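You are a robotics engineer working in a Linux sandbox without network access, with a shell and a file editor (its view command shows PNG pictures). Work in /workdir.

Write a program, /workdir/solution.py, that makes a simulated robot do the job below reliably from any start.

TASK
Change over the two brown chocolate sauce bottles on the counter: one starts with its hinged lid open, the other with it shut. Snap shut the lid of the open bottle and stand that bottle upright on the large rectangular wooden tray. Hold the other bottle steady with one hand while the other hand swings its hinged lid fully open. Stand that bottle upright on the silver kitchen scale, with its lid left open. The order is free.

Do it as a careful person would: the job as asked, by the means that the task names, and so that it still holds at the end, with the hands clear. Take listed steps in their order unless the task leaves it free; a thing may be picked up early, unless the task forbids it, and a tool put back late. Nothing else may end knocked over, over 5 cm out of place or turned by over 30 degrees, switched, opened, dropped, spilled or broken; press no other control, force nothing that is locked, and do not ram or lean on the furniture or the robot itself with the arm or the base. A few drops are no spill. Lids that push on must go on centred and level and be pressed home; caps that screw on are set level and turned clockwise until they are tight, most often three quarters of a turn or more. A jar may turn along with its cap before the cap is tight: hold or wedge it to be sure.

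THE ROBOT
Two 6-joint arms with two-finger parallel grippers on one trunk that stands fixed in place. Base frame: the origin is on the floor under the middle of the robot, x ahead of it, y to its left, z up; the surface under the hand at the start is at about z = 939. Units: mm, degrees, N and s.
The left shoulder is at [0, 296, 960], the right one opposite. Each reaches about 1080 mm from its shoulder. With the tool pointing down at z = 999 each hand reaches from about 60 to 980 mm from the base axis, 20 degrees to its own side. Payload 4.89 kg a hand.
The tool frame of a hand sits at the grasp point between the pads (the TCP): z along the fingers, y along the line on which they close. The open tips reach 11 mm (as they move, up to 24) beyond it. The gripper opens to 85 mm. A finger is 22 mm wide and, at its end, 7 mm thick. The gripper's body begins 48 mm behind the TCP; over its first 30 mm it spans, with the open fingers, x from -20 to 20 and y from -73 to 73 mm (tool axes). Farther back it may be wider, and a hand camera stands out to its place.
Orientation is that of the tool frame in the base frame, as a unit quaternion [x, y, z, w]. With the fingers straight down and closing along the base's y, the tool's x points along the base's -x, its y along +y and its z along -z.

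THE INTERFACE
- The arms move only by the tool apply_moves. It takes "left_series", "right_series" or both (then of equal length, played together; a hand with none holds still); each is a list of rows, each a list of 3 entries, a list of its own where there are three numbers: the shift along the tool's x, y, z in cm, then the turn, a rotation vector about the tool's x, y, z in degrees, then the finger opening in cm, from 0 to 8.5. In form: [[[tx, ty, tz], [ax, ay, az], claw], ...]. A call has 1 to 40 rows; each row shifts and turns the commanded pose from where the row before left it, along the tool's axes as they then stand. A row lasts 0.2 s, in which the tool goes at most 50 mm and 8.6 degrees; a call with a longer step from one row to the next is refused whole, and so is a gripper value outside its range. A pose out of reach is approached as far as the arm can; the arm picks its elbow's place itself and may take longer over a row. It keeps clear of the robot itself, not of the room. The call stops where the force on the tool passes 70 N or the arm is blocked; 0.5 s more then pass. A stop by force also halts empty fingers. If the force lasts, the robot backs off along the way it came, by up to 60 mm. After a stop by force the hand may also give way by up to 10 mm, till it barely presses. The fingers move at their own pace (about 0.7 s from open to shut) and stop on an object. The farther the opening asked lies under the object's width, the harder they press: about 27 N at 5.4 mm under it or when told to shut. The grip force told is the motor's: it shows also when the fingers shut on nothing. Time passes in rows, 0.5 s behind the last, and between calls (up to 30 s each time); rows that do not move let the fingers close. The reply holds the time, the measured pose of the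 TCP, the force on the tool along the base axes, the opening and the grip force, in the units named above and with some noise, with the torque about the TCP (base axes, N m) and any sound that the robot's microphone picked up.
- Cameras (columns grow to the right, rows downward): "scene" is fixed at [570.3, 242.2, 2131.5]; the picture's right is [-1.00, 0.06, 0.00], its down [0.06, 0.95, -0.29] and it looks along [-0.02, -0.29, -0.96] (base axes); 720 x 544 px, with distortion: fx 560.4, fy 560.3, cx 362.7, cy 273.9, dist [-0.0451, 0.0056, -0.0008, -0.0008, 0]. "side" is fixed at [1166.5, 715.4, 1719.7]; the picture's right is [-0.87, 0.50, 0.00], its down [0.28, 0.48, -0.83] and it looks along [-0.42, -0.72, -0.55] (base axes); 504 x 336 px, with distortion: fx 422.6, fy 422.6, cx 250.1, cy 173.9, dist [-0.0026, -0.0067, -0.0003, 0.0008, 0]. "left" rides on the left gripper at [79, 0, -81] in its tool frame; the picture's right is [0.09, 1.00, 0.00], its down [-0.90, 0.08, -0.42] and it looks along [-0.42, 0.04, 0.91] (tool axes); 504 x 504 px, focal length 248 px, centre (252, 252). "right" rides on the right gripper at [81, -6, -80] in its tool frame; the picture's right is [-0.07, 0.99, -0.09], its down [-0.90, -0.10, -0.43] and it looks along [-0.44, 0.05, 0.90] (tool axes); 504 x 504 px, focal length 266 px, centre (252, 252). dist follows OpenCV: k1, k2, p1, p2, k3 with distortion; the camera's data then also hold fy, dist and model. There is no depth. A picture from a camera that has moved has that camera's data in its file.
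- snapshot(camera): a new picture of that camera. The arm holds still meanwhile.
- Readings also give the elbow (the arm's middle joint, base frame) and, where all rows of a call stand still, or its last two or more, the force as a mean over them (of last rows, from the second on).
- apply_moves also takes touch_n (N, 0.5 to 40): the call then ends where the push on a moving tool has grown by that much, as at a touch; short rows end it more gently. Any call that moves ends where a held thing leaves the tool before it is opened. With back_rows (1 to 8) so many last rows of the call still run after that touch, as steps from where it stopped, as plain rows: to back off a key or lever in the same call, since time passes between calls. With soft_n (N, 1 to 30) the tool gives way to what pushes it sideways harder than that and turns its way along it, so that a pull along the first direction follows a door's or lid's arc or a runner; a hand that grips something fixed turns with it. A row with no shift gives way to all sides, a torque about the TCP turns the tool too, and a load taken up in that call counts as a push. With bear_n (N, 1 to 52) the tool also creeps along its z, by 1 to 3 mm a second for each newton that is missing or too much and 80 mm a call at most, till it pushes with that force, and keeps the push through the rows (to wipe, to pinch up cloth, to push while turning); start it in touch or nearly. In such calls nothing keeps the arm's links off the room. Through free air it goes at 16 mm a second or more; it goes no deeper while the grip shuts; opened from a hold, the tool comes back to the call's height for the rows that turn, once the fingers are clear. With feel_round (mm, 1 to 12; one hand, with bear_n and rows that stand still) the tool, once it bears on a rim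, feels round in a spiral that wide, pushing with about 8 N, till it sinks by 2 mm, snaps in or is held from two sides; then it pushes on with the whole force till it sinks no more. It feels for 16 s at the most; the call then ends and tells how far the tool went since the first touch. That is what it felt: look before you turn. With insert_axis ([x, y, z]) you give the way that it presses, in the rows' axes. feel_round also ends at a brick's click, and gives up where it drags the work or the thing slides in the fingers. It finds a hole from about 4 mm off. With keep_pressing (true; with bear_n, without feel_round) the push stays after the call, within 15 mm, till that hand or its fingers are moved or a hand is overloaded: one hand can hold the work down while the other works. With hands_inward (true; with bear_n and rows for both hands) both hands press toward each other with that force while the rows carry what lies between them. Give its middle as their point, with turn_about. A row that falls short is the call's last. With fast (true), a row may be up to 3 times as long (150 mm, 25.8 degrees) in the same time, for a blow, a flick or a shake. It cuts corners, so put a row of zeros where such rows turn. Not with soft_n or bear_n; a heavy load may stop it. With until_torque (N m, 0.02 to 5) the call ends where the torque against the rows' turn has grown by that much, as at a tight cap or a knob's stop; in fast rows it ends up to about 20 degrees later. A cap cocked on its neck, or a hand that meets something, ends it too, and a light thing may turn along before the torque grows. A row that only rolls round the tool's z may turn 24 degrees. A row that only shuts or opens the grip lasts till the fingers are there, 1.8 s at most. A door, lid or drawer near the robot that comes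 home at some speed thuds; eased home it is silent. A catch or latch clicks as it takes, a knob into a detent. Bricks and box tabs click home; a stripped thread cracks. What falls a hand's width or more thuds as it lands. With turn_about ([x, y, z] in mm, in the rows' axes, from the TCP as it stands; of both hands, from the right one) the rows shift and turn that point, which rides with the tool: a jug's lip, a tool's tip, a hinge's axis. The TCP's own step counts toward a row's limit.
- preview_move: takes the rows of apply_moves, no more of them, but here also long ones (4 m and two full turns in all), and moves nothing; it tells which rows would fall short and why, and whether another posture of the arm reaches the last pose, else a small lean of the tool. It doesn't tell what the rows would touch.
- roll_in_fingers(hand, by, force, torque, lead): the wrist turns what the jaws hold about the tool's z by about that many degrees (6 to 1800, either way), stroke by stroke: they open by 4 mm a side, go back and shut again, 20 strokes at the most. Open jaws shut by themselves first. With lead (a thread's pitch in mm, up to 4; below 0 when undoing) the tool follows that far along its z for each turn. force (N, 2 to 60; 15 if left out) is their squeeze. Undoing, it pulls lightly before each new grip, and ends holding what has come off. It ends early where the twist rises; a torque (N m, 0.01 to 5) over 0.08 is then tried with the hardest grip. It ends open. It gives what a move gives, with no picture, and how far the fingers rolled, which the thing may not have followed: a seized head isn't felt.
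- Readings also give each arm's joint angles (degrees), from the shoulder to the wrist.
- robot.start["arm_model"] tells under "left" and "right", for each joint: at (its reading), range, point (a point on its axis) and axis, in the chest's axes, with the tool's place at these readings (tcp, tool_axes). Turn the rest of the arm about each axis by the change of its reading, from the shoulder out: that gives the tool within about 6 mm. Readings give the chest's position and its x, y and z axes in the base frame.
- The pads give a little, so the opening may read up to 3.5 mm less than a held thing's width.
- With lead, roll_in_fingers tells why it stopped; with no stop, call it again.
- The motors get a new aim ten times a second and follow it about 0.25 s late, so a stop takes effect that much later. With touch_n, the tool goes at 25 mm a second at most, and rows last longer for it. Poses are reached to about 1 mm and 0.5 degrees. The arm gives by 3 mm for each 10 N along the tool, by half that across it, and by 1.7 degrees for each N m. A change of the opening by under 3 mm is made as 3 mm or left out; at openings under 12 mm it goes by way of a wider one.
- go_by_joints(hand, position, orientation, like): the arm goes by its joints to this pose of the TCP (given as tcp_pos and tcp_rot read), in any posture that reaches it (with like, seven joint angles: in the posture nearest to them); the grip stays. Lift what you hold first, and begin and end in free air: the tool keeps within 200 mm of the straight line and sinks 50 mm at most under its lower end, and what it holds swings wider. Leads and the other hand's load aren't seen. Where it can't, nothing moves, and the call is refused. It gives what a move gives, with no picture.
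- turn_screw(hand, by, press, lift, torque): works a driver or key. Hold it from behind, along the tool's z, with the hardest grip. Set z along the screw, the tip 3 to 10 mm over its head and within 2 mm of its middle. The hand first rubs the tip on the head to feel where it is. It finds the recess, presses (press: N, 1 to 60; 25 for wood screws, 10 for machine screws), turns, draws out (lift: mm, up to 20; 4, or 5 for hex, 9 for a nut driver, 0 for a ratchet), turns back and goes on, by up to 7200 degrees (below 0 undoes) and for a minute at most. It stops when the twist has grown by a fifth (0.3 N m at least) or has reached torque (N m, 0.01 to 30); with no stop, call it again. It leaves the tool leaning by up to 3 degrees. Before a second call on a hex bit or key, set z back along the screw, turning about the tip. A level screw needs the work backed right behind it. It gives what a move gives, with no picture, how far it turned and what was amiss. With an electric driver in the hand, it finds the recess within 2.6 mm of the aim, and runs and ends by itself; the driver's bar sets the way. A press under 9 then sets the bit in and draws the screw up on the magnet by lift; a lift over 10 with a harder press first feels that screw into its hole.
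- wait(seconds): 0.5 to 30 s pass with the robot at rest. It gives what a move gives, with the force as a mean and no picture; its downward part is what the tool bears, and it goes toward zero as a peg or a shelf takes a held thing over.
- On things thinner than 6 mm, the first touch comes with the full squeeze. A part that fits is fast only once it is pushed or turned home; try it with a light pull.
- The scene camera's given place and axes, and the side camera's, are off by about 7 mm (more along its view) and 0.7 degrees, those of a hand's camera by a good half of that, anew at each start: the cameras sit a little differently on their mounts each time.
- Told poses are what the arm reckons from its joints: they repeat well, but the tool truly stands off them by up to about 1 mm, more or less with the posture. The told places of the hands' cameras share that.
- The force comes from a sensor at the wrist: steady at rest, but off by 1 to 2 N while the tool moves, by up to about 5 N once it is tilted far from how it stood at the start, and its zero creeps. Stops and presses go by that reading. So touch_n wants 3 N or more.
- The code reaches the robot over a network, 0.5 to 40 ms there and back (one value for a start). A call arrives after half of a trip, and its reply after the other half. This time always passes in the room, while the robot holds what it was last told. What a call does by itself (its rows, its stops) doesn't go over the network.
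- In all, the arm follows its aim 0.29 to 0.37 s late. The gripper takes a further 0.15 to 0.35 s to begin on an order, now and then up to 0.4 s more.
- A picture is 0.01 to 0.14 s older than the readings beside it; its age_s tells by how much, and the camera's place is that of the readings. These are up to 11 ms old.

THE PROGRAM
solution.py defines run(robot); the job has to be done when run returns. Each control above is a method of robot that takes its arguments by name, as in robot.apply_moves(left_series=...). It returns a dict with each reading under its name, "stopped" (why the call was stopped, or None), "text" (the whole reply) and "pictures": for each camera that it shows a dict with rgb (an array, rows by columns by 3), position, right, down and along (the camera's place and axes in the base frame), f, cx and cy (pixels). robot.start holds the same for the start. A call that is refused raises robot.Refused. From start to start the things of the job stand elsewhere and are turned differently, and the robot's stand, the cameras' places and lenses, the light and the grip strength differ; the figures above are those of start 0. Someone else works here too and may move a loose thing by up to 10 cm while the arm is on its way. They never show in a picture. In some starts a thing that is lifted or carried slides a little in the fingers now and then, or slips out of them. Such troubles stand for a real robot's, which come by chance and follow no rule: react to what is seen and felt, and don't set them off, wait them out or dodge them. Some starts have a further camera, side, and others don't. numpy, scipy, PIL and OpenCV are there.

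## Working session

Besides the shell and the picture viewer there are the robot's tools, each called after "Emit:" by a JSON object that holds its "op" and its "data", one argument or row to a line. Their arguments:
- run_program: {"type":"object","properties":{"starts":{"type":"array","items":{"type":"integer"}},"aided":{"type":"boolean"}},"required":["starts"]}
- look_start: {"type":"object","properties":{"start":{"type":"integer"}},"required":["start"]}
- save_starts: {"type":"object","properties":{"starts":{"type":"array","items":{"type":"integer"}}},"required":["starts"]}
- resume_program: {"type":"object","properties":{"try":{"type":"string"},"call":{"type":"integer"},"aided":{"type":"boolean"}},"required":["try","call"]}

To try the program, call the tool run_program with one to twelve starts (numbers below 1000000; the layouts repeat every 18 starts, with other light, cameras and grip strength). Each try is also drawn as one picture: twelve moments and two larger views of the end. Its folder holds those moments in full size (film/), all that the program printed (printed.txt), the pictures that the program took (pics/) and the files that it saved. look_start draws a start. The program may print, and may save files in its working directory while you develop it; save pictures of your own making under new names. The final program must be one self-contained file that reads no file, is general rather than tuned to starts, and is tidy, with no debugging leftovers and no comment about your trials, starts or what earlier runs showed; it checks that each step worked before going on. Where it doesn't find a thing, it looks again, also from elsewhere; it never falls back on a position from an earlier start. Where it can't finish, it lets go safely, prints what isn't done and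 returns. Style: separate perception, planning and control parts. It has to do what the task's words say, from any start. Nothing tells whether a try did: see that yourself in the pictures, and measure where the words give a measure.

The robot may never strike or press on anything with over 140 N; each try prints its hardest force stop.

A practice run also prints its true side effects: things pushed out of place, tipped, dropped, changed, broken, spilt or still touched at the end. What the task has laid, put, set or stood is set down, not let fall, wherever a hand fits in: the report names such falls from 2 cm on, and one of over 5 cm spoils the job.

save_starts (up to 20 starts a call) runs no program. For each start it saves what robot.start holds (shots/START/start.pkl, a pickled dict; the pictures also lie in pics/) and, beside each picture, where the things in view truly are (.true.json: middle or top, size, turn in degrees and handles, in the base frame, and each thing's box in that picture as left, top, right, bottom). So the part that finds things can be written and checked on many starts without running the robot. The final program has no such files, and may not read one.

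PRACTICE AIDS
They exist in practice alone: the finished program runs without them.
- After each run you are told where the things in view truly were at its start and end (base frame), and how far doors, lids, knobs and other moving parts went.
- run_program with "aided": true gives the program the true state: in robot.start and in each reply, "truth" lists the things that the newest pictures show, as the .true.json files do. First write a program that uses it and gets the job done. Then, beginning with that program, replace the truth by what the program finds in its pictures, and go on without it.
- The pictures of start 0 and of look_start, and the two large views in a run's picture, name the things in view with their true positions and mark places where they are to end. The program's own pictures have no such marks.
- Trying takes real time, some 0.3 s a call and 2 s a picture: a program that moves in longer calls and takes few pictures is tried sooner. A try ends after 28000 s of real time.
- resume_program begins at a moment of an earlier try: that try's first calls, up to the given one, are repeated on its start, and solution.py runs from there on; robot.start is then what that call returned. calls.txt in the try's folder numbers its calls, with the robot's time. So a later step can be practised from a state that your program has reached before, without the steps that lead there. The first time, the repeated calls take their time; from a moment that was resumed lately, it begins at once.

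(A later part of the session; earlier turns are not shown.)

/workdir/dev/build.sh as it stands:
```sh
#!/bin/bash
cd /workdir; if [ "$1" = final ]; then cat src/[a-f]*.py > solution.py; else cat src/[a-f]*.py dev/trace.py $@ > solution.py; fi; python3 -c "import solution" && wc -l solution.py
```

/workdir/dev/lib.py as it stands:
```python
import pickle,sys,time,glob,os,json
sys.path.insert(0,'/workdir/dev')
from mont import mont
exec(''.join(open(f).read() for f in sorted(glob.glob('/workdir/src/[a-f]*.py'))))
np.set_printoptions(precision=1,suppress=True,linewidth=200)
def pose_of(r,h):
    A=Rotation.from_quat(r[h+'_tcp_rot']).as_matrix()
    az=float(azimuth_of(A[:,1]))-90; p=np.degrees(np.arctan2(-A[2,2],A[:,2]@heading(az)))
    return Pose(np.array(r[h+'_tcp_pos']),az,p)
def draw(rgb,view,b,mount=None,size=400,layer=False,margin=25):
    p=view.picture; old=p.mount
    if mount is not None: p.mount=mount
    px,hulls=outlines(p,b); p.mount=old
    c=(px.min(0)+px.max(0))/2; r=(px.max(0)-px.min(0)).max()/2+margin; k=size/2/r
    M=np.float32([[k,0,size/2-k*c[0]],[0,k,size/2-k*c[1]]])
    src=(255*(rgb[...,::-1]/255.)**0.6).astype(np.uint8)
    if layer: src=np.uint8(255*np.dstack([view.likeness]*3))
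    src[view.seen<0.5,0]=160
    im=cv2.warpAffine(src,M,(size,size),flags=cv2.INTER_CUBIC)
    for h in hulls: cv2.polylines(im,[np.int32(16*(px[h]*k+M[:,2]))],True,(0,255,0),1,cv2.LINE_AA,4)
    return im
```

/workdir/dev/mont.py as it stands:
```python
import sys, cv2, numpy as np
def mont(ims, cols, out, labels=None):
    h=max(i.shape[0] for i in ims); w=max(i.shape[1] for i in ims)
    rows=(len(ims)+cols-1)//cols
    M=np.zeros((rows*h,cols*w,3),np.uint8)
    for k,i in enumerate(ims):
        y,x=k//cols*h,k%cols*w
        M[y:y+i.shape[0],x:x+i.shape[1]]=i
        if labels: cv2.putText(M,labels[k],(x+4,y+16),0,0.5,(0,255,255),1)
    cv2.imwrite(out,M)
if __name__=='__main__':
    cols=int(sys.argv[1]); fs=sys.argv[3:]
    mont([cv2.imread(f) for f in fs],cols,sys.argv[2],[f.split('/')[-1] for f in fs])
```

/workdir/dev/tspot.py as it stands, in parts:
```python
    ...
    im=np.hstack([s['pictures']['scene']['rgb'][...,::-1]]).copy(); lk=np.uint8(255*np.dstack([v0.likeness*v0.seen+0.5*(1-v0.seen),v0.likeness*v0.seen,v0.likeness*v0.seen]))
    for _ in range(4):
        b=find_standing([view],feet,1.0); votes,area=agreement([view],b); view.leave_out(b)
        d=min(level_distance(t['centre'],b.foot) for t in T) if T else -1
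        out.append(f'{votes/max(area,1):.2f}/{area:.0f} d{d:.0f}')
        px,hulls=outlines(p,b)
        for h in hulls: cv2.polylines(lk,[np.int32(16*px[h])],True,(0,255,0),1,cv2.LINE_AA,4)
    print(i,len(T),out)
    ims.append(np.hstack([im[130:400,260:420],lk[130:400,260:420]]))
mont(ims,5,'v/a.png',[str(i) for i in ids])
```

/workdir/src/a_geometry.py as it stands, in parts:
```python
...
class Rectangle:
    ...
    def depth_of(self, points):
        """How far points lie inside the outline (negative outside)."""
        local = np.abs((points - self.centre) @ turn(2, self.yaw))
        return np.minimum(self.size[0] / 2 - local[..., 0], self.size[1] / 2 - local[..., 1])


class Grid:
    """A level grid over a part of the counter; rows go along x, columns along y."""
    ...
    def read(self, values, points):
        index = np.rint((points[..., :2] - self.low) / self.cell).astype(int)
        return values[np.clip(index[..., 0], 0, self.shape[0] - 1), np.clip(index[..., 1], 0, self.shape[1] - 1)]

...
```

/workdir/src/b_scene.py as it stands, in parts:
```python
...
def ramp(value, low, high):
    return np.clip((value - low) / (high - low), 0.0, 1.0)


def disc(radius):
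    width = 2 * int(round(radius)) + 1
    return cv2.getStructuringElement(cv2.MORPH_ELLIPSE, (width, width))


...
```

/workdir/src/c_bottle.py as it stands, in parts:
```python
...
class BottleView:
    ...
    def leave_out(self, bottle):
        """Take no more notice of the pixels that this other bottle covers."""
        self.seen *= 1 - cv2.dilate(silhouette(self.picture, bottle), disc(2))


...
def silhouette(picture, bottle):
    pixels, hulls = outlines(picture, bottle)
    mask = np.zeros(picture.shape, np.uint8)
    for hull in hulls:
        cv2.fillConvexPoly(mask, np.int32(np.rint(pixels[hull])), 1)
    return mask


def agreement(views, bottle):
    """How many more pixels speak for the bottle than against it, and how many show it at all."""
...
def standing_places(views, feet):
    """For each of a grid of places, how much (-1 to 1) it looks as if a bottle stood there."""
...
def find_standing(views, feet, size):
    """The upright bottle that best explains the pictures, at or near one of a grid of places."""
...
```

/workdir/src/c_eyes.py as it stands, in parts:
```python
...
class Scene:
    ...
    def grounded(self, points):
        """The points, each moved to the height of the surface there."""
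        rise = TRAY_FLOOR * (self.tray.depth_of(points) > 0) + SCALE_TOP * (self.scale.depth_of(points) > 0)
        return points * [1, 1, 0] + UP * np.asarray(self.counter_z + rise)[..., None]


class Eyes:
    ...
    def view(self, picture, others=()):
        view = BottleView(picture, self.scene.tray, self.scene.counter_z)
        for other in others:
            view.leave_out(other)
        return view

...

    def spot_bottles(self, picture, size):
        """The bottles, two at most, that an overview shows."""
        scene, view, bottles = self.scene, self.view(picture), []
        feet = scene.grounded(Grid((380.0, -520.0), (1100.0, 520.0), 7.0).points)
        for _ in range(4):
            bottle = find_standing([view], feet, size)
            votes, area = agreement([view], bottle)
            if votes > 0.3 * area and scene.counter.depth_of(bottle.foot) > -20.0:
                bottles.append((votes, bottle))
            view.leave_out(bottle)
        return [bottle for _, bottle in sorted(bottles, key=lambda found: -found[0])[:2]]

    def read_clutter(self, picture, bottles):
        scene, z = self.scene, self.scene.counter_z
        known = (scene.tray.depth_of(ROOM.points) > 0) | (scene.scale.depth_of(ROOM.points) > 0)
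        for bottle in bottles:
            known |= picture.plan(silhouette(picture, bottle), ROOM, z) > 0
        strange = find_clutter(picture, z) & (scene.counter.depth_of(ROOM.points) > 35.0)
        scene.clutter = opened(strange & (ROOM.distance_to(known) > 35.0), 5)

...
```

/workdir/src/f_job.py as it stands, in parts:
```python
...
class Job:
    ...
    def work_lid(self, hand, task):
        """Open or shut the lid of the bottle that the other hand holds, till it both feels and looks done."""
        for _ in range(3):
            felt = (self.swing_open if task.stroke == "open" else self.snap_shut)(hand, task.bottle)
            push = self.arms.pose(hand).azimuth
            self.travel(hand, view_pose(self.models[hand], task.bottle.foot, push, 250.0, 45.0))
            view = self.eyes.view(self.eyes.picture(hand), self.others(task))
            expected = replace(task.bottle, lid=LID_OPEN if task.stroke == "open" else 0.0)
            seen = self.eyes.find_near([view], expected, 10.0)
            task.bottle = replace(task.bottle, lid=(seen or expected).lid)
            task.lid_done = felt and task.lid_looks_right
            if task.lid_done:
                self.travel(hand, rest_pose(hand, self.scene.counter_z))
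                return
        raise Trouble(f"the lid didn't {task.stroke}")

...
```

View /workdir/v/a.png

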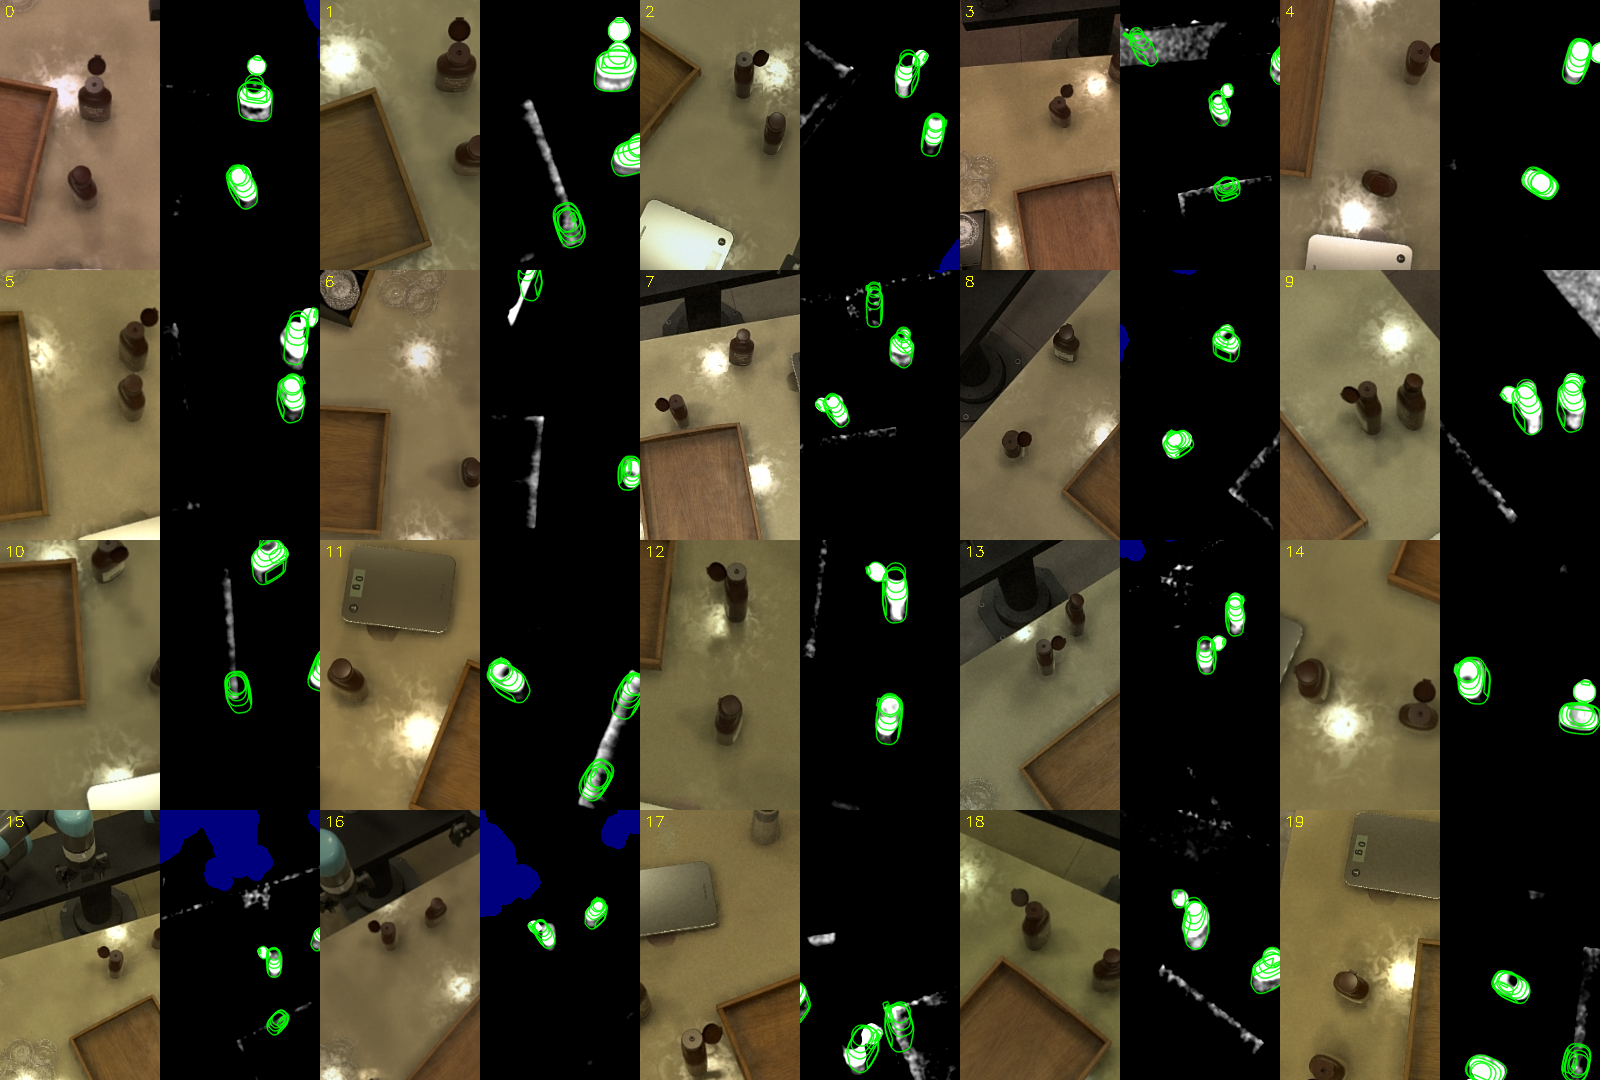

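```bash
cd /workdir && python3 - <<'E'
s=open('dev/tspot.py').read()
s=s.replace("""b=find_standing([view],feet,1.0); votes,area=agreement([view],b); view.leave_out(b)""","""b=find_standing([view],feet,1.0); votes,area=agreement([view],b)
        sp=standing_places([view],b.foot[None,None])[0,0]
        m=silhouette(p,b); k=np.sqrt(m.sum())/10; ring=(cv2.dilate(m,disc(3*k))>0)&~(cv2.dilate(m,disc(k))>0)&(view.seen>0); ins=(cv2.erode(m,disc(k/2))>0)&(view.seen>0)
        dark=ramp(-p.light,0.25,0.55)
        if ins.any() and ring.any(): extra=f' sp{sp:.2f} lk{view.likeness[ins].mean()-view.likeness[ring].mean():.2f} dk{dark[ins].mean()-dark[ring].mean():.2f} L{np.median(p.light[ring])-np.median(p.light[ins]):.2f} c{e.scene.counter.depth_of(b.foot):.0f}'
        else: extra=''
        view.leave_out(b)""").replace("d{d:.0f}')","d{d:.0f}'+extra)").replace("range(4)","range(3)")
open('dev/tspot2.py','w').write(s)
E
python3 dev/tspot2.py 0 38
```

```text
0 2 ['0.54/925 d8 sp1.00 lk0.84 dk0.94 L1.01 c193', '0.17/1611 d11 sp0.34 lk0.66 dk0.89 L0.96 c166', '-0.23/1392 d414 sp0.11 lk0.29 dk0.12 L0.10 c308']
1 2 ['0.64/1370 d10 sp1.00 lk0.90 dk0.91 L0.91 c203', '0.73/2042 d8 sp0.84 lk0.92 dk0.95 L1.09 c186', '-0.54/1052 d162 sp0.42 lk0.25 dk0.38 L0.26 c352']
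2 2 ['0.13/788 d5 sp0.95 lk0.60 dk0.90 L0.73 c145', '0.16/945 d16 sp0.52 lk0.58 dk0.75 L1.07 c258', '0.14/1437 d751 sp0.58 lk0.59 dk0.66 L0.49 c145']
3 2 ['0.64/655 d19 sp0.85 lk0.87 dk0.63 L1.07 c71', '0.43/667 d27 sp0.80 lk0.77 dk0.84 L0.88 c194', '-0.56/448 d227 sp0.29 lk0.18 dk0.35 L0.25 c356']
4 2 ['0.69/821 d10 sp1.00 lk0.92 dk0.96 L1.04 c219', '0.61/1333 d10 sp1.00 lk0.92 dk0.98 L0.92 c175', '0.09/1512 d497 sp0.53 lk0.42 dk-0.00 L0.44 c183']
5 2 ['0.33/1028 d3 sp0.87 lk0.68 dk0.84 L0.82 c165', '0.49/1238 d17 sp0.82 lk0.80 dk0.75 L1.01 c117', '-0.04/1399 d510 sp0.42 lk0.37 dk0.08 L0.65 c207']
6 2 ['0.49/839 d15 sp0.85 lk0.72 dk0.82 L1.02 c73', '0.26/622 d14 sp0.78 lk0.63 dk0.91 L0.85 c195', '0.08/780 d731 sp0.26 lk0.46 dk0.31 L0.18 c77']
7 2 ['0.61/616 d21 sp0.97 lk0.80 dk0.72 L1.09 c265', '0.30/750 d15 sp0.67 lk0.70 dk0.81 L0.85 c115', '-0.65/885 d724 sp0.22 lk0.20 dk0.35 L0.26 c154']
8 2 ['0.67/578 d15 sp0.90 lk0.81 dk0.83 L0.90 c145', '0.29/651 d14 sp0.63 lk0.60 dk0.59 L0.74 c65', '-0.06/964 d739 sp0.67 lk0.49 dk0.46 L0.60 c118']
9 2 ['0.58/1191 d3 sp0.82 lk0.80 dk0.94 L1.20 c174', '0.63/1313 d6 sp0.89 lk0.82 dk0.83 L1.14 c255', '-0.11/1584 d445 sp0.24 lk0.21 dk0.00 L-0.17 c-122']
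10 2 ['0.19/896 d22 sp0.77 lk0.69 dk0.75 L0.68 c158', '0.33/1152 d19 sp0.67 lk0.62 dk0.83 L0.81 c224', '-0.36/1422 d367 sp0.23 lk0.27 dk0.28 L0.41 c306']
11 2 ['0.55/1449 d11 sp0.98 lk0.84 dk0.84 L0.98 c104', '0.31/1138 d13 sp0.79 lk0.68 dk0.91 L0.73 c180', '-0.14/1056 d226 sp0.63 lk0.41 dk0.38 L0.22 c389']
12 2 ['0.34/1124 d8 sp0.96 lk0.78 dk0.94 L0.77 c175', '0.27/1531 d10 sp0.57 lk0.68 dk0.83 L1.12 c217', '-0.25/1461 d363 sp0.33 lk0.30 dk0.28 L0.47 c332']
13 2 ['0.55/654 d26 sp0.92 lk0.77 dk0.65 L0.86 c79', '0.29/720 d27 sp0.68 lk0.67 dk0.78 L0.71 c131', '-0.10/1092 d771 sp0.55 lk0.52 dk0.36 L0.30 c112']
14 2 ['0.46/1182 d11 sp0.87 lk0.75 dk0.75 L0.80 c263', '0.44/1565 d12 sp0.86 lk0.80 dk0.95 L0.75 c276', '0.81/956 d574 sp0.14 lk0.56 dk0.06 L0.25 c107']
15 2 ['0.43/468 d14 sp0.86 lk0.73 dk0.94 L0.75 c109', '0.35/469 d5 sp0.68 lk0.70 dk0.83 L0.76 c142', '-0.76/354 d199 sp0.21 lk0.12 dk0.33 L0.23 c335']
16 2 ['0.48/450 d12 sp0.94 lk0.72 dk0.94 L0.70 c128', '0.45/439 d17 sp0.72 lk0.70 dk0.65 L0.75 c99', '0.06/764 d770 sp0.47 lk0.54 dk0.36 L0.28 c98']
17 2 ['0.44/1265 d4 sp0.80 lk0.73 dk0.96 L0.84 c145', '0.22/1104 d19 sp0.60 lk0.58 dk0.44 L0.86 c275', '0.18/1244 d706 sp0.62 lk0.58 dk0.50 L0.73 c108']
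18 2 ['0.52/1199 d11 sp0.93 lk0.84 dk0.88 L1.09 c187', '0.58/1305 d16 sp0.85 lk0.89 dk0.90 L0.93 c158', '-0.44/972 d146 sp0.60 lk0.34 dk0.35 L0.19 c260']
19 2 ['0.64/1299 d16 sp1.00 lk0.91 dk0.90 L0.83 c172', '0.37/846 d21 sp0.65 lk0.76 dk0.80 L0.67 c193', '-0.70/860 d192 sp0.31 lk0.14 dk0.47 L0.24 c344']
20 2 ['0.63/1429 d13 sp0.85 lk0.91 dk0.91 L0.97 c140', '0.62/1648 d11 sp0.73 lk0.89 dk0.92 L0.98 c259', '-0.61/1064 d255 sp0.23 lk0.19 dk0.34 L0.28 c357']
21 2 ['0.54/846 d2 sp0.98 lk0.79 dk0.85 L1.05 c79', '0.14/945 d7 sp0.55 lk0.55 dk0.80 L0.87 c209', '-0.26/1071 d328 sp0.26 lk0.28 dk0.13 L0.07 c353']
22 2 ['0.46/1196 d11 sp0.97 lk0.76 dk0.83 L0.92 c226', '0.40/1534 d11 sp0.93 lk0.77 dk0.74 L1.04 c166', '0.14/1792 d528 sp0.52 lk0.41 dk0.03 L0.43 c154']
23 2 ['0.54/1484 d6 sp0.83 lk0.71 dk0.74 L0.75 c163', '0.53/1356 d12 sp0.79 lk0.72 dk0.84 L1.02 c129', '0.43/373 d17 sp0.13 lk0.76 dk0.72 L1.74 c108']
24 2 ['0.38/803 d17 sp0.99 lk0.76 dk0.89 L0.76 c196', '0.24/1070 d19 sp0.52 lk0.63 dk0.86 L0.92 c74', '0.12/1499 d679 sp0.59 lk0.63 dk0.61 L0.59 c90']
25 2 ['0.51/547 d23 sp0.86 lk0.74 dk0.71 L0.99 c265', '0.17/607 d11 sp0.67 lk0.61 dk0.92 L0.96 c120', '-0.63/597 d160 sp0.36 lk0.20 dk0.09 L0.14 c253']
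26 2 ['0.49/738 d8 sp0.87 lk0.72 dk0.80 L1.10 c133', '0.52/827 d2 sp0.76 lk0.69 dk0.43 L0.83 c62', '-0.63/773 d196 sp0.34 lk0.19 dk0.18 L-0.00 c235']
27 2 ['0.60/1160 d7 sp0.93 lk0.80 dk0.93 L1.09 c177', '0.71/1271 d7 sp0.94 lk0.87 dk0.82 L1.04 c259', '-0.51/1384 d441 sp0.13 lk0.22 dk0.22 L0.36 c296']
28 2 ['0.07/1325 d4 sp0.76 lk0.59 dk0.89 L0.83 c155', '0.36/1520 d7 sp0.77 lk0.65 dk0.80 L1.01 c218', '-0.62/1192 d215 sp0.46 lk0.22 dk0.25 L0.09 c249']
29 2 ['0.57/967 d11 sp0.95 lk0.79 dk0.89 L0.86 c179', '0.55/1217 d12 sp0.87 lk0.74 dk0.86 L0.96 c108', '-0.74/969 d219 sp0.21 lk0.13 dk0.32 L0.16 c366']
30 2 ['0.14/453 d13 sp0.82 lk0.65 dk0.95 L0.77 c180', '0.15/569 d8 sp0.52 lk0.53 dk0.75 L0.77 c236', '-0.58/723 d262 sp0.32 lk0.18 dk-0.03 L0.03 c362']
31 2 ['0.66/1286 d14 sp1.00 lk0.90 dk0.92 L1.08 c79', '0.69/1713 d11 sp0.94 lk0.94 dk0.95 L0.82 c135', '-0.40/1999 d426 sp0.23 lk0.23 dk0.11 L0.13 c354']
32 2 ['0.58/819 d11 sp0.85 lk0.73 dk0.56 L0.69 c259', '0.36/676 d20 sp0.63 lk0.69 dk0.77 L0.78 c278', '0.64/1592 d552 sp0.33 lk0.66 dk0.56 L0.85 c120']
33 2 ['0.62/1493 d9 sp0.82 lk0.88 dk0.74 L0.77 c107', '0.67/1748 d11 sp0.81 lk0.92 dk0.93 L1.11 c149', '-0.51/1232 d193 sp0.23 lk0.23 dk0.25 L0.29 c339']
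34 2 ['0.65/784 d20 sp0.78 lk0.89 dk0.63 L0.88 c107', '0.54/774 d16 sp0.78 lk0.84 dk0.74 L0.92 c123', '-0.61/590 d194 sp0.44 lk0.21 dk0.04 L0.07 c272']
35 2 ['0.39/751 d34 sp0.72 lk0.63 dk0.71 L0.82 c277', '0.20/883 d11 sp0.51 lk0.62 dk0.85 L0.67 c146', '0.59/701 d736 sp0.51 lk0.69 dk0.63 L0.82 c102']
36 2 ['0.67/493 d11 sp1.00 lk0.94 dk0.96 L0.72 c190', '0.76/702 d7 sp0.99 lk0.95 dk0.94 L0.81 c162', '-0.38/472 d147 sp0.34 lk0.28 dk0.40 L0.18 c326']
37 2 ['0.11/565 d17 sp0.88 lk0.59 dk0.88 L0.92 c198', '0.38/771 d2 sp0.88 lk0.74 dk0.81 L1.00 c166', '-0.70/532 d191 sp0.28 lk0.14 dk0.47 L0.33 c354']
```

```bash
cd /workdir && python3 - <<'E'
s=open('src/c_eyes.py').read()
old=s[s.index('    def spot_bottles'):s.index('    def read_clutter')]
new='''    def spot_bottles(self, picture, size):
        """What looks like standing bottles in an overview, the likeliest first."""
        scene, view, bottles = self.scene, self.view(picture), []
        feet = scene.grounded(Grid((380.0, -520.0), (1100.0, 520.0), 7.0).points)
        for _ in range(4):
            bottle = find_standing([view], feet, size)
            votes, area = agreement([view], bottle)
            score = votes / max(area, 100.0) + standing_places([view], bottle.foot[None, None])[0, 0]
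            if score > 0.3 and scene.counter.depth_of(bottle.foot) > -20.0:
                bottles.append((score - (bottle.foot[1] / 600.0) ** 2, bottle))
            view.leave_out(bottle)
        return [bottle for _, bottle in sorted(bottles, key=lambda found: -found[0])][:2]

'''
open('src/c_eyes.py','w').write(s.replace(old,new))
E
dev/build.sh
```

```text
1383 solution.py
```

Emit:
{"op": "run_program", "data": {
  "starts": [7],
  "aided": true
}}

```text
start 7: the program ran to its end; ended at 858 s after 461 calls; force stops 0; side effects: none; picture: runs/008_start7/film.png
truly, at the start (base frame, mm): second chocolate sauce bottle flip lid middle [681.0, -237.0, 1111.0], turned to 143.0 degrees (shut 0.0, open 150.0); chocolate sauce bottle middle [675.0, -201.0, 1018.0], turned -171.0 degrees; wooden tray middle [959.0, -208.0, 966.0], turned 177.0 degrees; chocolate sauce bottle middle [535.0, 15.0, 1018.0], turned 70.0 degrees; chocolate sauce bottle flip lid middle [535.0, 15.0, 1105.0], turned to -0.0 degrees (shut 0.0, open 150.0); kitchen scale pan top [689.0, 246.0, 953.0], turned -93.0 degrees; kitchen scale tare button middle [583.0, 195.0, 954.0], slid to -0.0 (shut 0.0, open 2.0); kitchen scale middle [671.0, 246.0, 944.0], turned -93.0 degrees
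truly, at the end (base frame, mm): second chocolate sauce bottle flip lid middle [969.0, -204.0, 1114.0], turned to -0.0 degrees (shut 0.0, open 150.0); chocolate sauce bottle middle [969.0, -204.0, 1027.0], turned 10.0 degrees; wooden tray middle [959.0, -208.0, 966.0], turned 177.0 degrees; chocolate sauce bottle middle [566.0, 15.0, 1018.0], turned -46.0 degrees; chocolate sauce bottle flip lid middle [593.0, 41.0, 1109.0], turned to 150.0 degrees (shut 0.0, open 150.0); kitchen scale pan top [689.0, 246.0, 953.0], turned -93.0 degrees; kitchen scale tare button middle [583.0, 195.0, 954.0], slid to -0.0 (shut 0.0, open 2.0)
truly, parts that move: second chocolate sauce bottle flip lid turns from 0 (shut) to 150 (open) degrees: 143 at the start, -0 to 143 on the way, -0 at the end; chocolate sauce bottle flip lid turns from 0 (shut) to 150 (open) degrees: -0 at the start, -0 to 150 on the way, 150 at the end; kitchen scale tare button slides from 0 (shut) to 2 (open) mm: -0 at the start, -0 to -0 on the way, -0 at the end; top counter chest drawer slides from 0 (shut) to 475 (open) mm: 0 at the start, 0 to 0 on the way, 0 at the end
Looking again, because the lid didn't open.
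Looking again, because the lid didn't open.
Looking again, because the lid didn't open.
Looking again, because the lid didn't open.
Looking again, because the lid didn't open.
Looking again, because the lid didn't open.
Looking again, because the lid didn't open.
Not done: open a bottle's lid and stand it on the scale.
```

```bash
cd /workdir && cut -c1-210 runs/008_start7/log.txt | sed -n 1,175p
```

```text
== survey
   #1 t2.2 l [329.2, 329.5, 1269.2] F[0.9, -1, 0] w85.1 g0.0 
   #1 t2.2 r [329.8, -329.7, 1269.1] F[-0.4, 0.4, 0.5] w85.1 g0.2 
   #2 snap0 scene [([675, -201, 1018], -171, 0, 143.0), ([535, 15, 1018], 70, 0, -0.0)]
   find_tray -> R([ 979. -217.] 177 451)[('tray', [959, -208], 177.0)] 1.4s
   find_scale -> R([691. 233.] -2 220)[(' pan', [689, 246], -93.0)] 2.2s
   spot_bottles -> [B([ 684. -220.  939.] f117 l120 s1.000 ERR[  9.  -19.    4.2] top4.3 yaw18 tilt0 truelid143.0), B([548.   4. 939.] f-68 l3 s1.000 ERR[ 13.  -11.    4.2] top4.3 yaw-48 tilt0 truelid-0.0)] 0.5
   #3 t9.3 l [490.7, 52.8, 1188.7] F[-3.2, 2.2, -1.3] w85.1 g0.0 
   #4 snap1 left [([675, -201, 1018], -171, 0, 143.0), ([535, 15, 1018], 70, 0, -0.0)]
   #5 t12.2 l [556.4, 31.8, 1203.6] F[-1.5, 0.5, -0.6] w85.1 g0.1 
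   #6 snap2 left [([675, -201, 1018], -171, 0, 143.0), ([535, 15, 1018], 70, 0, -0.0)]
   #7 t16.7 l [533.3, -2.5, 1184.1] F[-1.1, -0.4, 0.9] w85.1 g0.1 
   #8 snap3 left [([675, -201, 1018], -171, 0, 143.0), ([535, 15, 1018], 70, 0, -0.0)]
   study -> B([535.1  15.1 936.5] f-21 l-0 s0.995 ERR[0.1 0.1 1.2] top0.9 yaw-1 tilt0 truelid-0.0) 0.2s
   #9 t20.1 l [328.3, 329.1, 1266.9] F[0.4, -0.9, 0] w85.1 g0.1 
   #9 t20.1 r [330.2, -329.9, 1266.5] F[-0.2, 0.2, 0.5] w85.1 g0.1 
   #10 t22.7 r [612.6, -243, 1189] F[-2.3, -1.2, -0.6] w85.1 g0.0 
   #11 snap4 right [([675, -201, 1018], -171, 0, 143.0), ([535, 15, 1018], 70, 0, -0.0)]
   #12 t25.6 r [664.5, -199.2, 1203.8] F[-1.3, -0.8, -0.4] w85.1 g0.0 
   #13 snap5 right [([675, -201, 1018], -171, 0, 143.0), ([535, 15, 1018], 70, 0, -0.0)]
   #14 t30.1 r [681.8, -235.2, 1184.3] F[-0.1, 0.4, 0.6] w85.1 g0.2 
   #15 snap6 right [([675, -201, 1018], -171, 0, 143.0), ([535, 15, 1018], 70, 0, -0.0)]
   study -> B([ 675.1 -200.9  934.2] f100 l143 s1.001 ERR[ 0.1  0.1 -0.5] top-0.3 yaw1 tilt0 truelid143.0) 0.3s
   #16 t33.8 l [330.2, 330, 1265.8] F[-0.7, -0.5, 0.4] w85.1 g0.0 
   #16 t33.8 r [329.7, -330.2, 1265.6] F[0, 0.2, 0.7] w85.1 g0.1 
== advance shut
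== look_over
   #17 t35.0 l [330.2, 329.8, 1265.2] F[-0.3, -0.6, 0.7] w85.1 g0.1 
   #17 t35.0 r [330.1, -330.3, 1265.4] F[0.1, 0.3, 0.3] w85.1 g0.0 
   #18 snap7 scene [([675, -201, 1018], -171, 0, 143.0), ([535, 15, 1018], 70, 0, -0.0)]
   find_tray -> R([ 970. -202.] 177 451)[('tray', [959, -208], 177.0)] 1.3s
   find_scale -> R([679. 248.] -3 220)[(' pan', [689, 246], -93.0)] 2.0s
   spot_bottles -> [B([ 679.  -200.   935.4] f100 l128 s1.001 ERR[4.  1.  0.6] top0.8 yaw1 tilt0 truelid143.0), B([532.   20.  935.4] f-68 l2 s1.001 ERR[-3.   5.   0.6] top0.8 yaw-48 tilt0 truelid-0.0)] 0.4s
== locate shut
   #19 t41.5 r [612.2, -195.6, 1184.3] F[-2.4, -1, -0.1] w85.1 g0.1 
   #20 snap8 right [([675, -201, 1018], -171, 0, 143.0), ([535, 15, 1018], 70, 0, -0.0)]
   #21 t44.0 r [657.1, -218.7, 1185] F[-1.3, 0.4, 0.7] w85.1 g0.0 
   #22 snap9 right [([675, -201, 1018], -171, 0, 143.0), ([535, 15, 1018], 70, 0, -0.0)]
   find_near -> B([ 674.6 -200.9  934.2] f100 l143 s1.001 ERR[-0.4  0.1 -0.6] top-0.4 yaw1 tilt0 truelid143.0) 0.2s
   #23 t47.1 l [329.2, 330.3, 1265.2] F[-1, -0.4, 0.2] w85.1 g0.1 
   #23 t47.1 r [329.1, -330.2, 1264.1] F[-0.1, 0.3, 0.3] w85.1 g0.1 
   plan_setdown -> [right, [ 970.  -202.   947.4], 10.00] 0.5s
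   plan_work -> Plan([ 630.  -210.   935.4] f-45 right 90.0 mover right (0, 90.0)) 0.4s
== take right shut
   #24 t51.8 r [675, -201, 1161.6] F[-0.2, 0, 0.7] w66.4 g0.1 
   #25 snap10 right [([675, -201, 1018], -171, 0, 143.0), ([535, 15, 1018], 70, 0, -0.0)]
   find_near -> B([ 674.4 -201.8  935.4] f99 l143 s1.001 ERR[-0.6 -0.8  0.7] top0.9 yaw0 tilt0 truelid143.0) 0.1s
   #26 t53.5 r [674.4, -201.6, 1107.4] F[-0.1, 0.5, 1.2] w66.4 g0.2 
   #27 t55.4 r [674.5, -201.5, 1107.5] F[-0.2, 0.5, 1.1] w37.6 g24.3 
== carry right shut
   carry_height -> 949.36 0.0s
   #28 t56.2 r [674.5, -201.9, 1120.8] F[0.1, 0.3, -3.4] w37.6 g24.8 
   #29 t60.8 r [629.6, -210.3, 1121.3] F[0.1, 0.4, -3] w37.6 g24.7 
   #30 t62.9 r [630.3, -209.8, 1107.7] F[-0.2, -0.1, -2.1] w37.6 g24.9 stopped in row 7 (right hand): TOUCH
   #31 t64.5 r [630.3, -209.7, 1107.7] F[-0.1, 0.2, 0.8] w65.5 g0.0 
   #32 t66.0 r [630, -209.7, 1162.4] F[0.2, -0.1, 0] w65.5 g0.1 
== take right shut
   #33 t70.0 r [581.5, -257.9, 1076.8] F[-1.4, -0.2, 0.6] w85.1 g0.0 
   #34 snap11 right [([631, -211, 1018], 45, 0, 143.0), ([535, 15, 1018], 70, 0, -0.0)]
   find_near -> B([ 632.2 -208.9  934.1] f-48 l141 s1.001 ERR[ 1.2  2.1 -0.7] top-0.5 yaw-3 tilt0 truelid143.0) 0.1s
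   #35 t72.0 r [624.2, -217.6, 1026.4] F[-1.7, -0.5, 0.5] w85.1 g0.0 
   #36 t74.1 r [624.5, -217.7, 1026.5] F[-2.7, -0.6, 0.4] w45.5 g24.5 
== snap_shut left
   #37 t78.3 l [559.1, -136.7, 1103.2] F[-3.4, 3.1, -1.5] w0.0 g18.9 
   #38 t79.6 l [579.2, -155.1, 1102.5] F[-4.2, 2.6, -1.8] w0.0 g19.4 
   #39 t85.4 l [629.7, -205.6, 1141.6] F[-4.1, 2.7, -1.3] w0.0 g20.1 
   #40 t89.1 l [629.2, -205, 1135.3] F[-4.1, 2.9, 1.5] w0.0 g15.1 stopped in row 15 (left hand): TOUCH
   #41 t93.8 l [630.1, -205.6, 1132.9] F[-4.9, 2.9, 0.6] w0.0 g15.0 heard: click | stopped in row 21 (left hand): TOUCH
   #42 t95.2 l [630.1, -206.5, 1156.5] F[-3.2, 2.9, -1.6] w0.0 g19.3 
   #43 t96.9 l [570.1, -147.8, 1186] F[-3.3, 2, -0.4] w85.1 g0.1 
   #44 snap12 left [([631, -211, 1018], 45, 0, -0.0), ([535, 15, 1018], 70, 0, -0.0)]
   find_near -> B([ 631.6 -211.5  934.9] f-44 l-1 s1.001 ERR[ 0.6 -0.5  0.1] top0.3 yaw1 tilt0 truelid-0.0) 0.1s
   #45 t100.9 l [330.6, 330.3, 1265.9] F[-0.8, -0.9, 0.1] w85.1 g0.0 
== deliver right shut
   plan_setdown -> [right, [ 970.  -202.   947.4], 10.00] 0.4s
== carry right shut
   carry_height -> 1011.36 0.0s
   #46 t103.2 r [624, -217.3, 1101.9] F[-1.8, -0.4, -3.6] w45.5 g24.8 
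   #47 t106.2 r [957.7, -202.3, 1103.3] F[-2.3, -0.4, -3.9] w45.5 g24.7 
   #48 t112.0 r [959.2, -204.9, 1035.6] F[-2.3, -0.7, -2] w45.5 g23.9 stopped in row 24 (right hand): TOUCH
   #49 t113.8 r [959.2, -204.9, 1035.5] F[-2.5, -1.2, -0.2] w85.1 g0.1 
   #50 t115.6 r [904.6, -214.8, 1086] F[-2.3, -1.2, -0.8] w85.1 g0.1 
== advance shut
== look_over
   #51 t120.1 l [330, 329.6, 1264.9] F[-0.6, -0.1, 0.3] w85.1 g0.0 
   #51 t120.1 r [330.1, -329.8, 1266.8] F[-0.1, 0.2, 0.4] w85.1 g0.0 
   #52 snap13 scene [([969, -204, 1027], 10, 0, -0.0), ([535, 15, 1018], 70, 0, -0.0)]
   find_tray -> R([ 976. -205.] 178 451)[('tray', [959, -208], 177.0)] 1.3s
   find_scale -> R([679. 248.] -3 220)[(' pan', [689, 246], -93.0)] 2.0s
   spot_bottles -> [B([540.   19.  935.4] f-66 l2 s1.001 ERR[5.  4.  0.6] top0.8 yaw-46 tilt0 truelid-0.0), B([ 970.  -198.   947.4] f-88 l59 s1.001 ERR[1.  6.  3.6] top3.8 yaw-8 tilt0 truelid-0.0)] 0.3s
== locate shut
   #53 t127.8 r [907.5, -190.5, 1197.3] F[-2.2, -1.2, -0.8] w85.1 g0.0 
   #54 snap14 right [([969, -204, 1027], 10, 0, -0.0), ([535, 15, 1018], 70, 0, -0.0)]
   #55 t129.9 r [931.2, -221.4, 1197.4] F[-1.6, 0.1, 0.1] w85.1 g0.0 
   #56 snap15 right [([969, -204, 1027], 10, 0, -0.0), ([535, 15, 1018], 70, 0, -0.0)]
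   find_near -> B([ 968.6 -203.   944.1] f-83 l-2 s1.001 ERR[-0.4  1.   0.3] top0.5 yaw-3 tilt0 truelid-0.0) 0.2s
   #57 t134.4 l [330.2, 330.9, 1266] F[-1.2, -0.4, 0.1] w85.1 g0.0 
   #57 t134.4 r [330.3, -329.9, 1266.6] F[0.4, 1, 0.2] w85.1 g0.1 
== advance open
== look_over
   #58 t135.7 l [329.7, 329.7, 1265.2] F[-1, -0.7, 0.8] w85.1 g0.2 
   #58 t135.7 r [330.3, -330.8, 1265.6] F[-0.1, 0, 0.3] w85.1 g0.1 
   #59 snap16 scene [([969, -204, 1027], 10, 0, -0.0), ([535, 15, 1018], 70, 0, -0.0)]
   find_tray -> R([ 976. -205.] 177 451)[('tray', [959, -208], 177.0)] 1.3s
   find_scale -> R([679. 248.] -3 220)[(' pan', [689, 246], -93.0)] 2.1s
   spot_bottles -> [B([536.   19.  935.4] f40 l2 s1.001 ERR[1.  4.  0.6] top0.8 yaw60 tilt0 truelid-0.0), B([ 966.  -198.   947.4] f-88 l59 s1.001 ERR[-3.   6.   3.6] top3.8 yaw-8 tilt0 truelid-0.0)] 0.3s
== locate open
   #60 t142.4 l [509.4, 73.8, 1187] F[-2.6, 2.5, -0.6] w85.1 g0.1 
   #61 snap17 left [([969, -204, 1027], 10, 0, -0.0), ([535, 15, 1018], 70, 0, -0.0)]
   #62 t144.9 l [510.8, 21.7, 1186.5] F[-1.4, 0.2, -0.1] w85.1 g0.1 
   #63 snap18 left [([969, -204, 1027], 10, 0, -0.0), ([535, 15, 1018], 70, 0, -0.0)]
   find_near -> B([535.1  15.3 936.9] f-19 l-1 s0.995 ERR[0.1 0.3 1.7] top1.3 yaw1 tilt0 truelid-0.0) 0.2s
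   #64 t148.2 l [328.8, 329.3, 1264.1] F[-0.3, -0.2, 0.1] w85.1 g0.0 
   #64 t148.2 r [330.5, -329.7, 1265.6] F[0, 0.4, 0.1] w85.1 g0.1 
   plan_setdown -> [left, [697.  247.1 953.4], -20.00] 0.1s
   plan_work -> Plan([570.   15.  935.4] f-135 left 90.0 mover left (0, 90.0)) 0.7s
== take left open
   #65 t152.0 l [535.6, 15.1, 1163.6] F[-0.6, -0.1, 0.5] w66.1 g0.1 
   #66 snap19 left [([969, -204, 1027], 10, 0, -0.0), ([535, 15, 1018], 70, 0, -0.0)]
   find_near -> B([534.1  15.5 937.9] f-20 l-1 s0.995 ERR[-0.9  0.5  2.7] top2.4 yaw-0 tilt0 truelid-0.0) 0.1s
   #67 t153.8 l [533.8, 15.6, 1107.3] F[-0.8, -0.1, 0.6] w66.1 g0.0 
   #68 t155.7 l [533.8, 15.6, 1107.3] F[-1, -0.4, 0.5] w37.6 g25.1 
== carry left open
   carry_height -> 949.36 0.0s
   #69 t156.6 l [533.9, 15.7, 1119.1] F[-0.9, -0.2, -4] w37.6 g25.1 
   #70 t160.2 l [570.8, 15, 1121.8] F[-0.3, -0.9, -3.8] w37.6 g24.6 
   #71 t162.4 l [569.3, 15.1, 1107.1] F[0.4, 0.5, -2] w37.6 g24.6 stopped in row 8 (left hand): TOUCH
   #72 t164.0 l [569.3, 15.1, 1107.1] F[0.1, 0, 0.9] w66.1 g0.0 
   #73 t165.5 l [569.7, 14.9, 1161.8] F[0.4, -0.3, -0.1] w66.1 g0.1 
== take left open
   #74 t169.5 l [521.9, 62.8, 1075.6] F[-3.8, 2.7, -1.6] w84.8 g0.0 
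   #75 snap20 left [([969, -204, 1027], 10, 0, -0.0), ([569, 15, 1018], -47, 0, -0.0)]
   find_near -> B([570.   14.1 934.9] f-139 l-0 s0.995 ERR[ 1.  -0.9 -0.4] top-0.7 yaw-2 tilt0 truelid-0.0) 0.1s
   #76 t171.5 l [562, 22.6, 1025.9] F[-3.4, 2.2, -0.6] w84.8 g0.1 
   #77 t174.0 l [561.7, 22.4, 1026.4] F[-3.5, 2.1, -1.3] w45.5 g24.6 
== swing_open right
   #78 t177.6 r [520.1, -36.4, 1093.5] F[-1.5, -0.2, 0] w0.0 g18.6 
   #79 t178.7 r [533.3, -22.4, 1093.5] F[-2.1, -0.3, -0.9] w0.0 g17.7 
   #80 t179.9 r [533.3, -22.5, 1093.4] F[-2, -0.1, -0.5] w0.0 g18.4 
   #81 t181.2 r [538.8, -17.1, 1093.7] F[-2.3, -0.3, -0.5] w0.0 g18.2 
   #82 t182.4 r [538.8, -17.2, 1093.7] F[-2, -0.5, -0.4] w0.0 g18.4 
   #83 t183.2 r [539.8, -16, 1093.9] F[-4.3, -3.7, -0.1] w0.0 g18.1 
   #84 t184.5 r [539.8, -16, 1093.9] F[-4.2, -3.6, -0.2] w0.0 g18.6 
   #85 t187.7 r [543.8, -11.7, 1117.3] F[-2.7, -1.3, -0.4] w0.0 g17.7 
   #86 t190.8 r [571.9, 15.7, 1128.7] F[-2.2, -0.5, -0.8] w0.0 g17.8 
   #87 t193.9 r [578.5, 22.7, 1126.8] F[-2.1, -0.7, 0.6] w0.0 g15.0 stopped in row 13 (right hand): TOUCH
   #88 t195.2 r [569.8, 14.1, 1145.6] F[-1.8, 0.2, -0.3] w0.0 g18.2 
   #89 t197.0 r [508.5, -47.8, 1185.6] F[-1.3, 1, 0.3] w85.1 g0.1 
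   #90 snap21 right [([969, -204, 1027], 10, 0, -0.0), ([570, 16, 1018], -46, 1, 150.0)]
   find_near -> B([571.2  17.  934.5] f-110 l-22 s0.995 ERR[ 1.2  1.  -0.7] top-2.0 yaw26 tilt1 truelid150.0) 0.1s
== swing_open right
   #91 t199.4 r [519.1, -36.4, 1093.3] F[-1.7, 0, 0.1] w0.0 g19.8 
   #92 t200.5 r [533.1, -22.3, 1093.6] F[-2, -0.4, 0] w0.0 g20.1 
   #93 t201.7 r [533, -22.4, 1093.6] F[-2.2, -0.4, -0.4] w0.0 g19.9 
   #94 t203.0 r [539, -17.1, 1093.5] F[-2.2, -0.1, -0.3] w0.0 g20.2 
   #95 t204.2 r [539, -17.3, 1093.5] F[-2, -0.1, -0.3] w0.0 g20.4 
   #96 t205.1 r [540.6, -15, 1093.7] F[-4.1, -1.7, 0.2] w0.0 g19.9 
   #97 t206.3 r [540.6, -15.1, 1093.7] F[-4.4, -1.9, -0.1] w0.0 g19.9 
   #98 t207.1 r [540.9, -14.9, 1093.7] F[-5.1, -2.3, -0.4] w0.0 g20.1 
   #99 t208.4 r [540.9, -14.9, 1093.7] F[-4.8, -2.1, -0.4] w0.0 g19.6 
   #100 t211.6 r [544.9, -10.8, 1117] F[-3.1, -2, -1.4] w0.0 g20.3 
   #101 t214.7 r [571.5, 15.9, 1129.1] F[-1.7, -0.5, -0.3] w0.0 g19.4 
   #102 t218.2 r [579.9, 24.3, 1126.8] F[-2.4, -0.4, 0.9] w0.0 g15.3 stopped in row 15 (right hand): TOUCH
   #103 t219.5 r [571.6, 15.5, 1145.5] F[-1.5, 0.3, -0.6] w0.0 g20.2 
   #104 t221.3 r [507.8, -48.1, 1186.1] F[-1.1, 0.5, 0] w84.8 g0.0 
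   #105 snap22 right [([969, -204, 1027], 10, 0, -0.0), ([570, 16, 1018], -46, 2, 150.0)]
   find_near -> B([571.6  17.8 934.9] f-111 l-21 s0.995 ERR[ 1.6  1.8 -0.3] top-1.7 yaw25 tilt2 truelid150.0) 0.1s
== swing_open right
   #106 t223.7 r [519.5, -36.7, 1093.1] F[-1.5, -0.2, -0.4] w0.0 g18.0 
   #107 t224.8 r [533.5, -22.5, 1093.7] F[-2, -0.5, -0.5] w0.0 g18.2 
   #108 t226.0 r [533.5, -22.6, 1093.6] F[-2, -0.3, -0.6] w0.0 g18.3 
   #109 t227.3 r [539.2, -16.3, 1093.6] F[-1.9, -0.6, -0.1] w0.0 g17.8 
   #110 t228.5 r [539.2, -16.4, 1093.7] F[-1.9, -0.5, -0.5] w0.0 g18.2 
   #111 t229.3 r [540.8, -14.7, 1093.5] F[-1.8, -0.7, -0.4] w0.0 g19.4 
   #112 t230.6 r [540.8, -14.7, 1093.6] F[-1.7, -0.3, -0.4] w0.0 g18.4 
```

View /workdir/runs/008_start7/film.png

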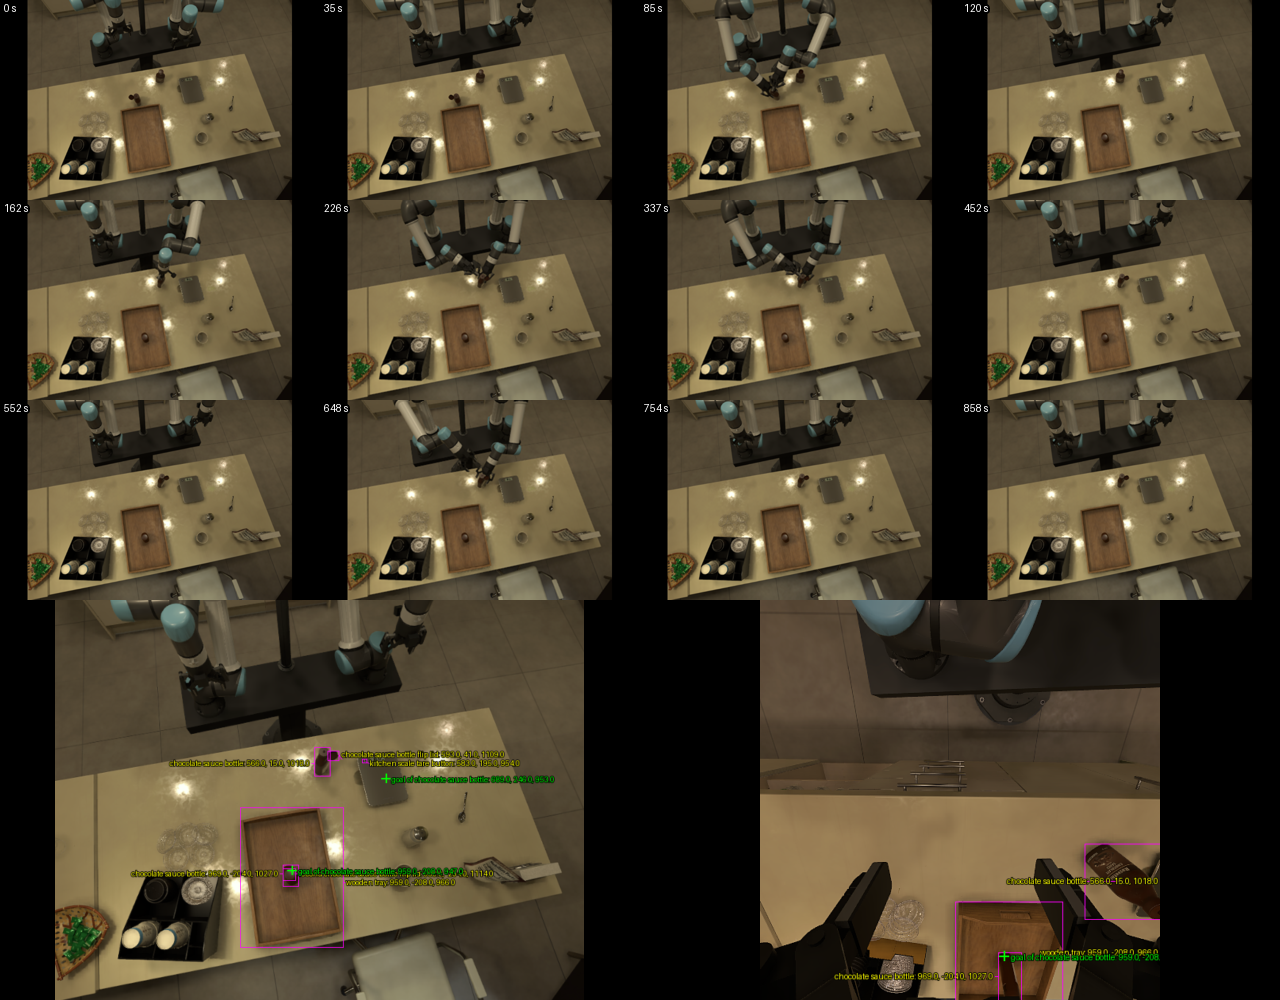

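```bash
cd /workdir && ls runs/008_start7/pics | grep png | head -40 | tr '\n' ' '; cd runs/008_start7/pics; python3 /workdir/dev/mont.py 3 /workdir/v/a.png 034_right.png 044_left.png 054_right.png 075_left.png 090_right.png 066_left.png
```

```text
000_left.png 000_right.png 000_scene.png 000_side.png 002_scene.png 005_left.png 007_left.png 010_left.png 014_right.png 016_right.png 019_right.png 022_scene.png 025_right.png 027_right.png 031_right.png 043_right.png 057_left.png 069_scene.png 072_right.png 074_right.png 078_scene.png 080_left.png 083_left.png 086_left.png 097_left.png 115_right.png 132_right.png 149_right.png 154_scene.png 156_left.png 158_left.png 162_left.png 178_right.png 195_right.png 213_right.png 217_scene.png 219_left.png 221_left.png 224_left.png 241_right.png [ WARN:0@0.008] global loadsave.cpp:275 findDecoder imread_('034_right.png'): can't open/read file: check file path/integrity
[ WARN:0@0.008] global loadsave.cpp:275 findDecoder imread_('044_left.png'): can't open/read file: check file path/integrity
[ WARN:0@0.008] global loadsave.cpp:275 findDecoder imread_('054_right.png'): can't open/read file: check file path/integrity
[ WARN:0@0.008] global loadsave.cpp:275 findDecoder imread_('075_left.png'): can't open/read file: check file path/integrity
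[ WARN:0@0.008] global loadsave.cpp:275 findDecoder imread_('090_right.png'): can't open/read file: check file path/integrity
[ WARN:0@0.008] global loadsave.cpp:275 findDecoder imread_('066_left.png'): can't open/read file: check file path/integrity
Traceback (most recent call last):
  File "/workdir/dev/mont.py", line 13, in <module>
    mont([cv2.imread(f) for f in fs],cols,sys.argv[2],[f.split('/')[-1] for f in fs])
    ~~~~^^^^^^^^^^^^^^^^^^^^^^^^^^^^^^^^^^^^^^^^^^^^^^^^^^^^^^^^^^^^^^^^^^^^^^^^^^^^^
  File "/workdir/dev/mont.py", line 3, in mont
    h=max(i.shape[0] for i in ims); w=max(i.shape[1] for i in ims)
  File "/workdir/dev/mont.py", line 3, in <genexpr>
    h=max(i.shape[0] for i in ims); w=max(i.shape[1] for i in ims)
          ^^^^^^^
AttributeError: 'NoneType' object has no attribute 'shape'
```

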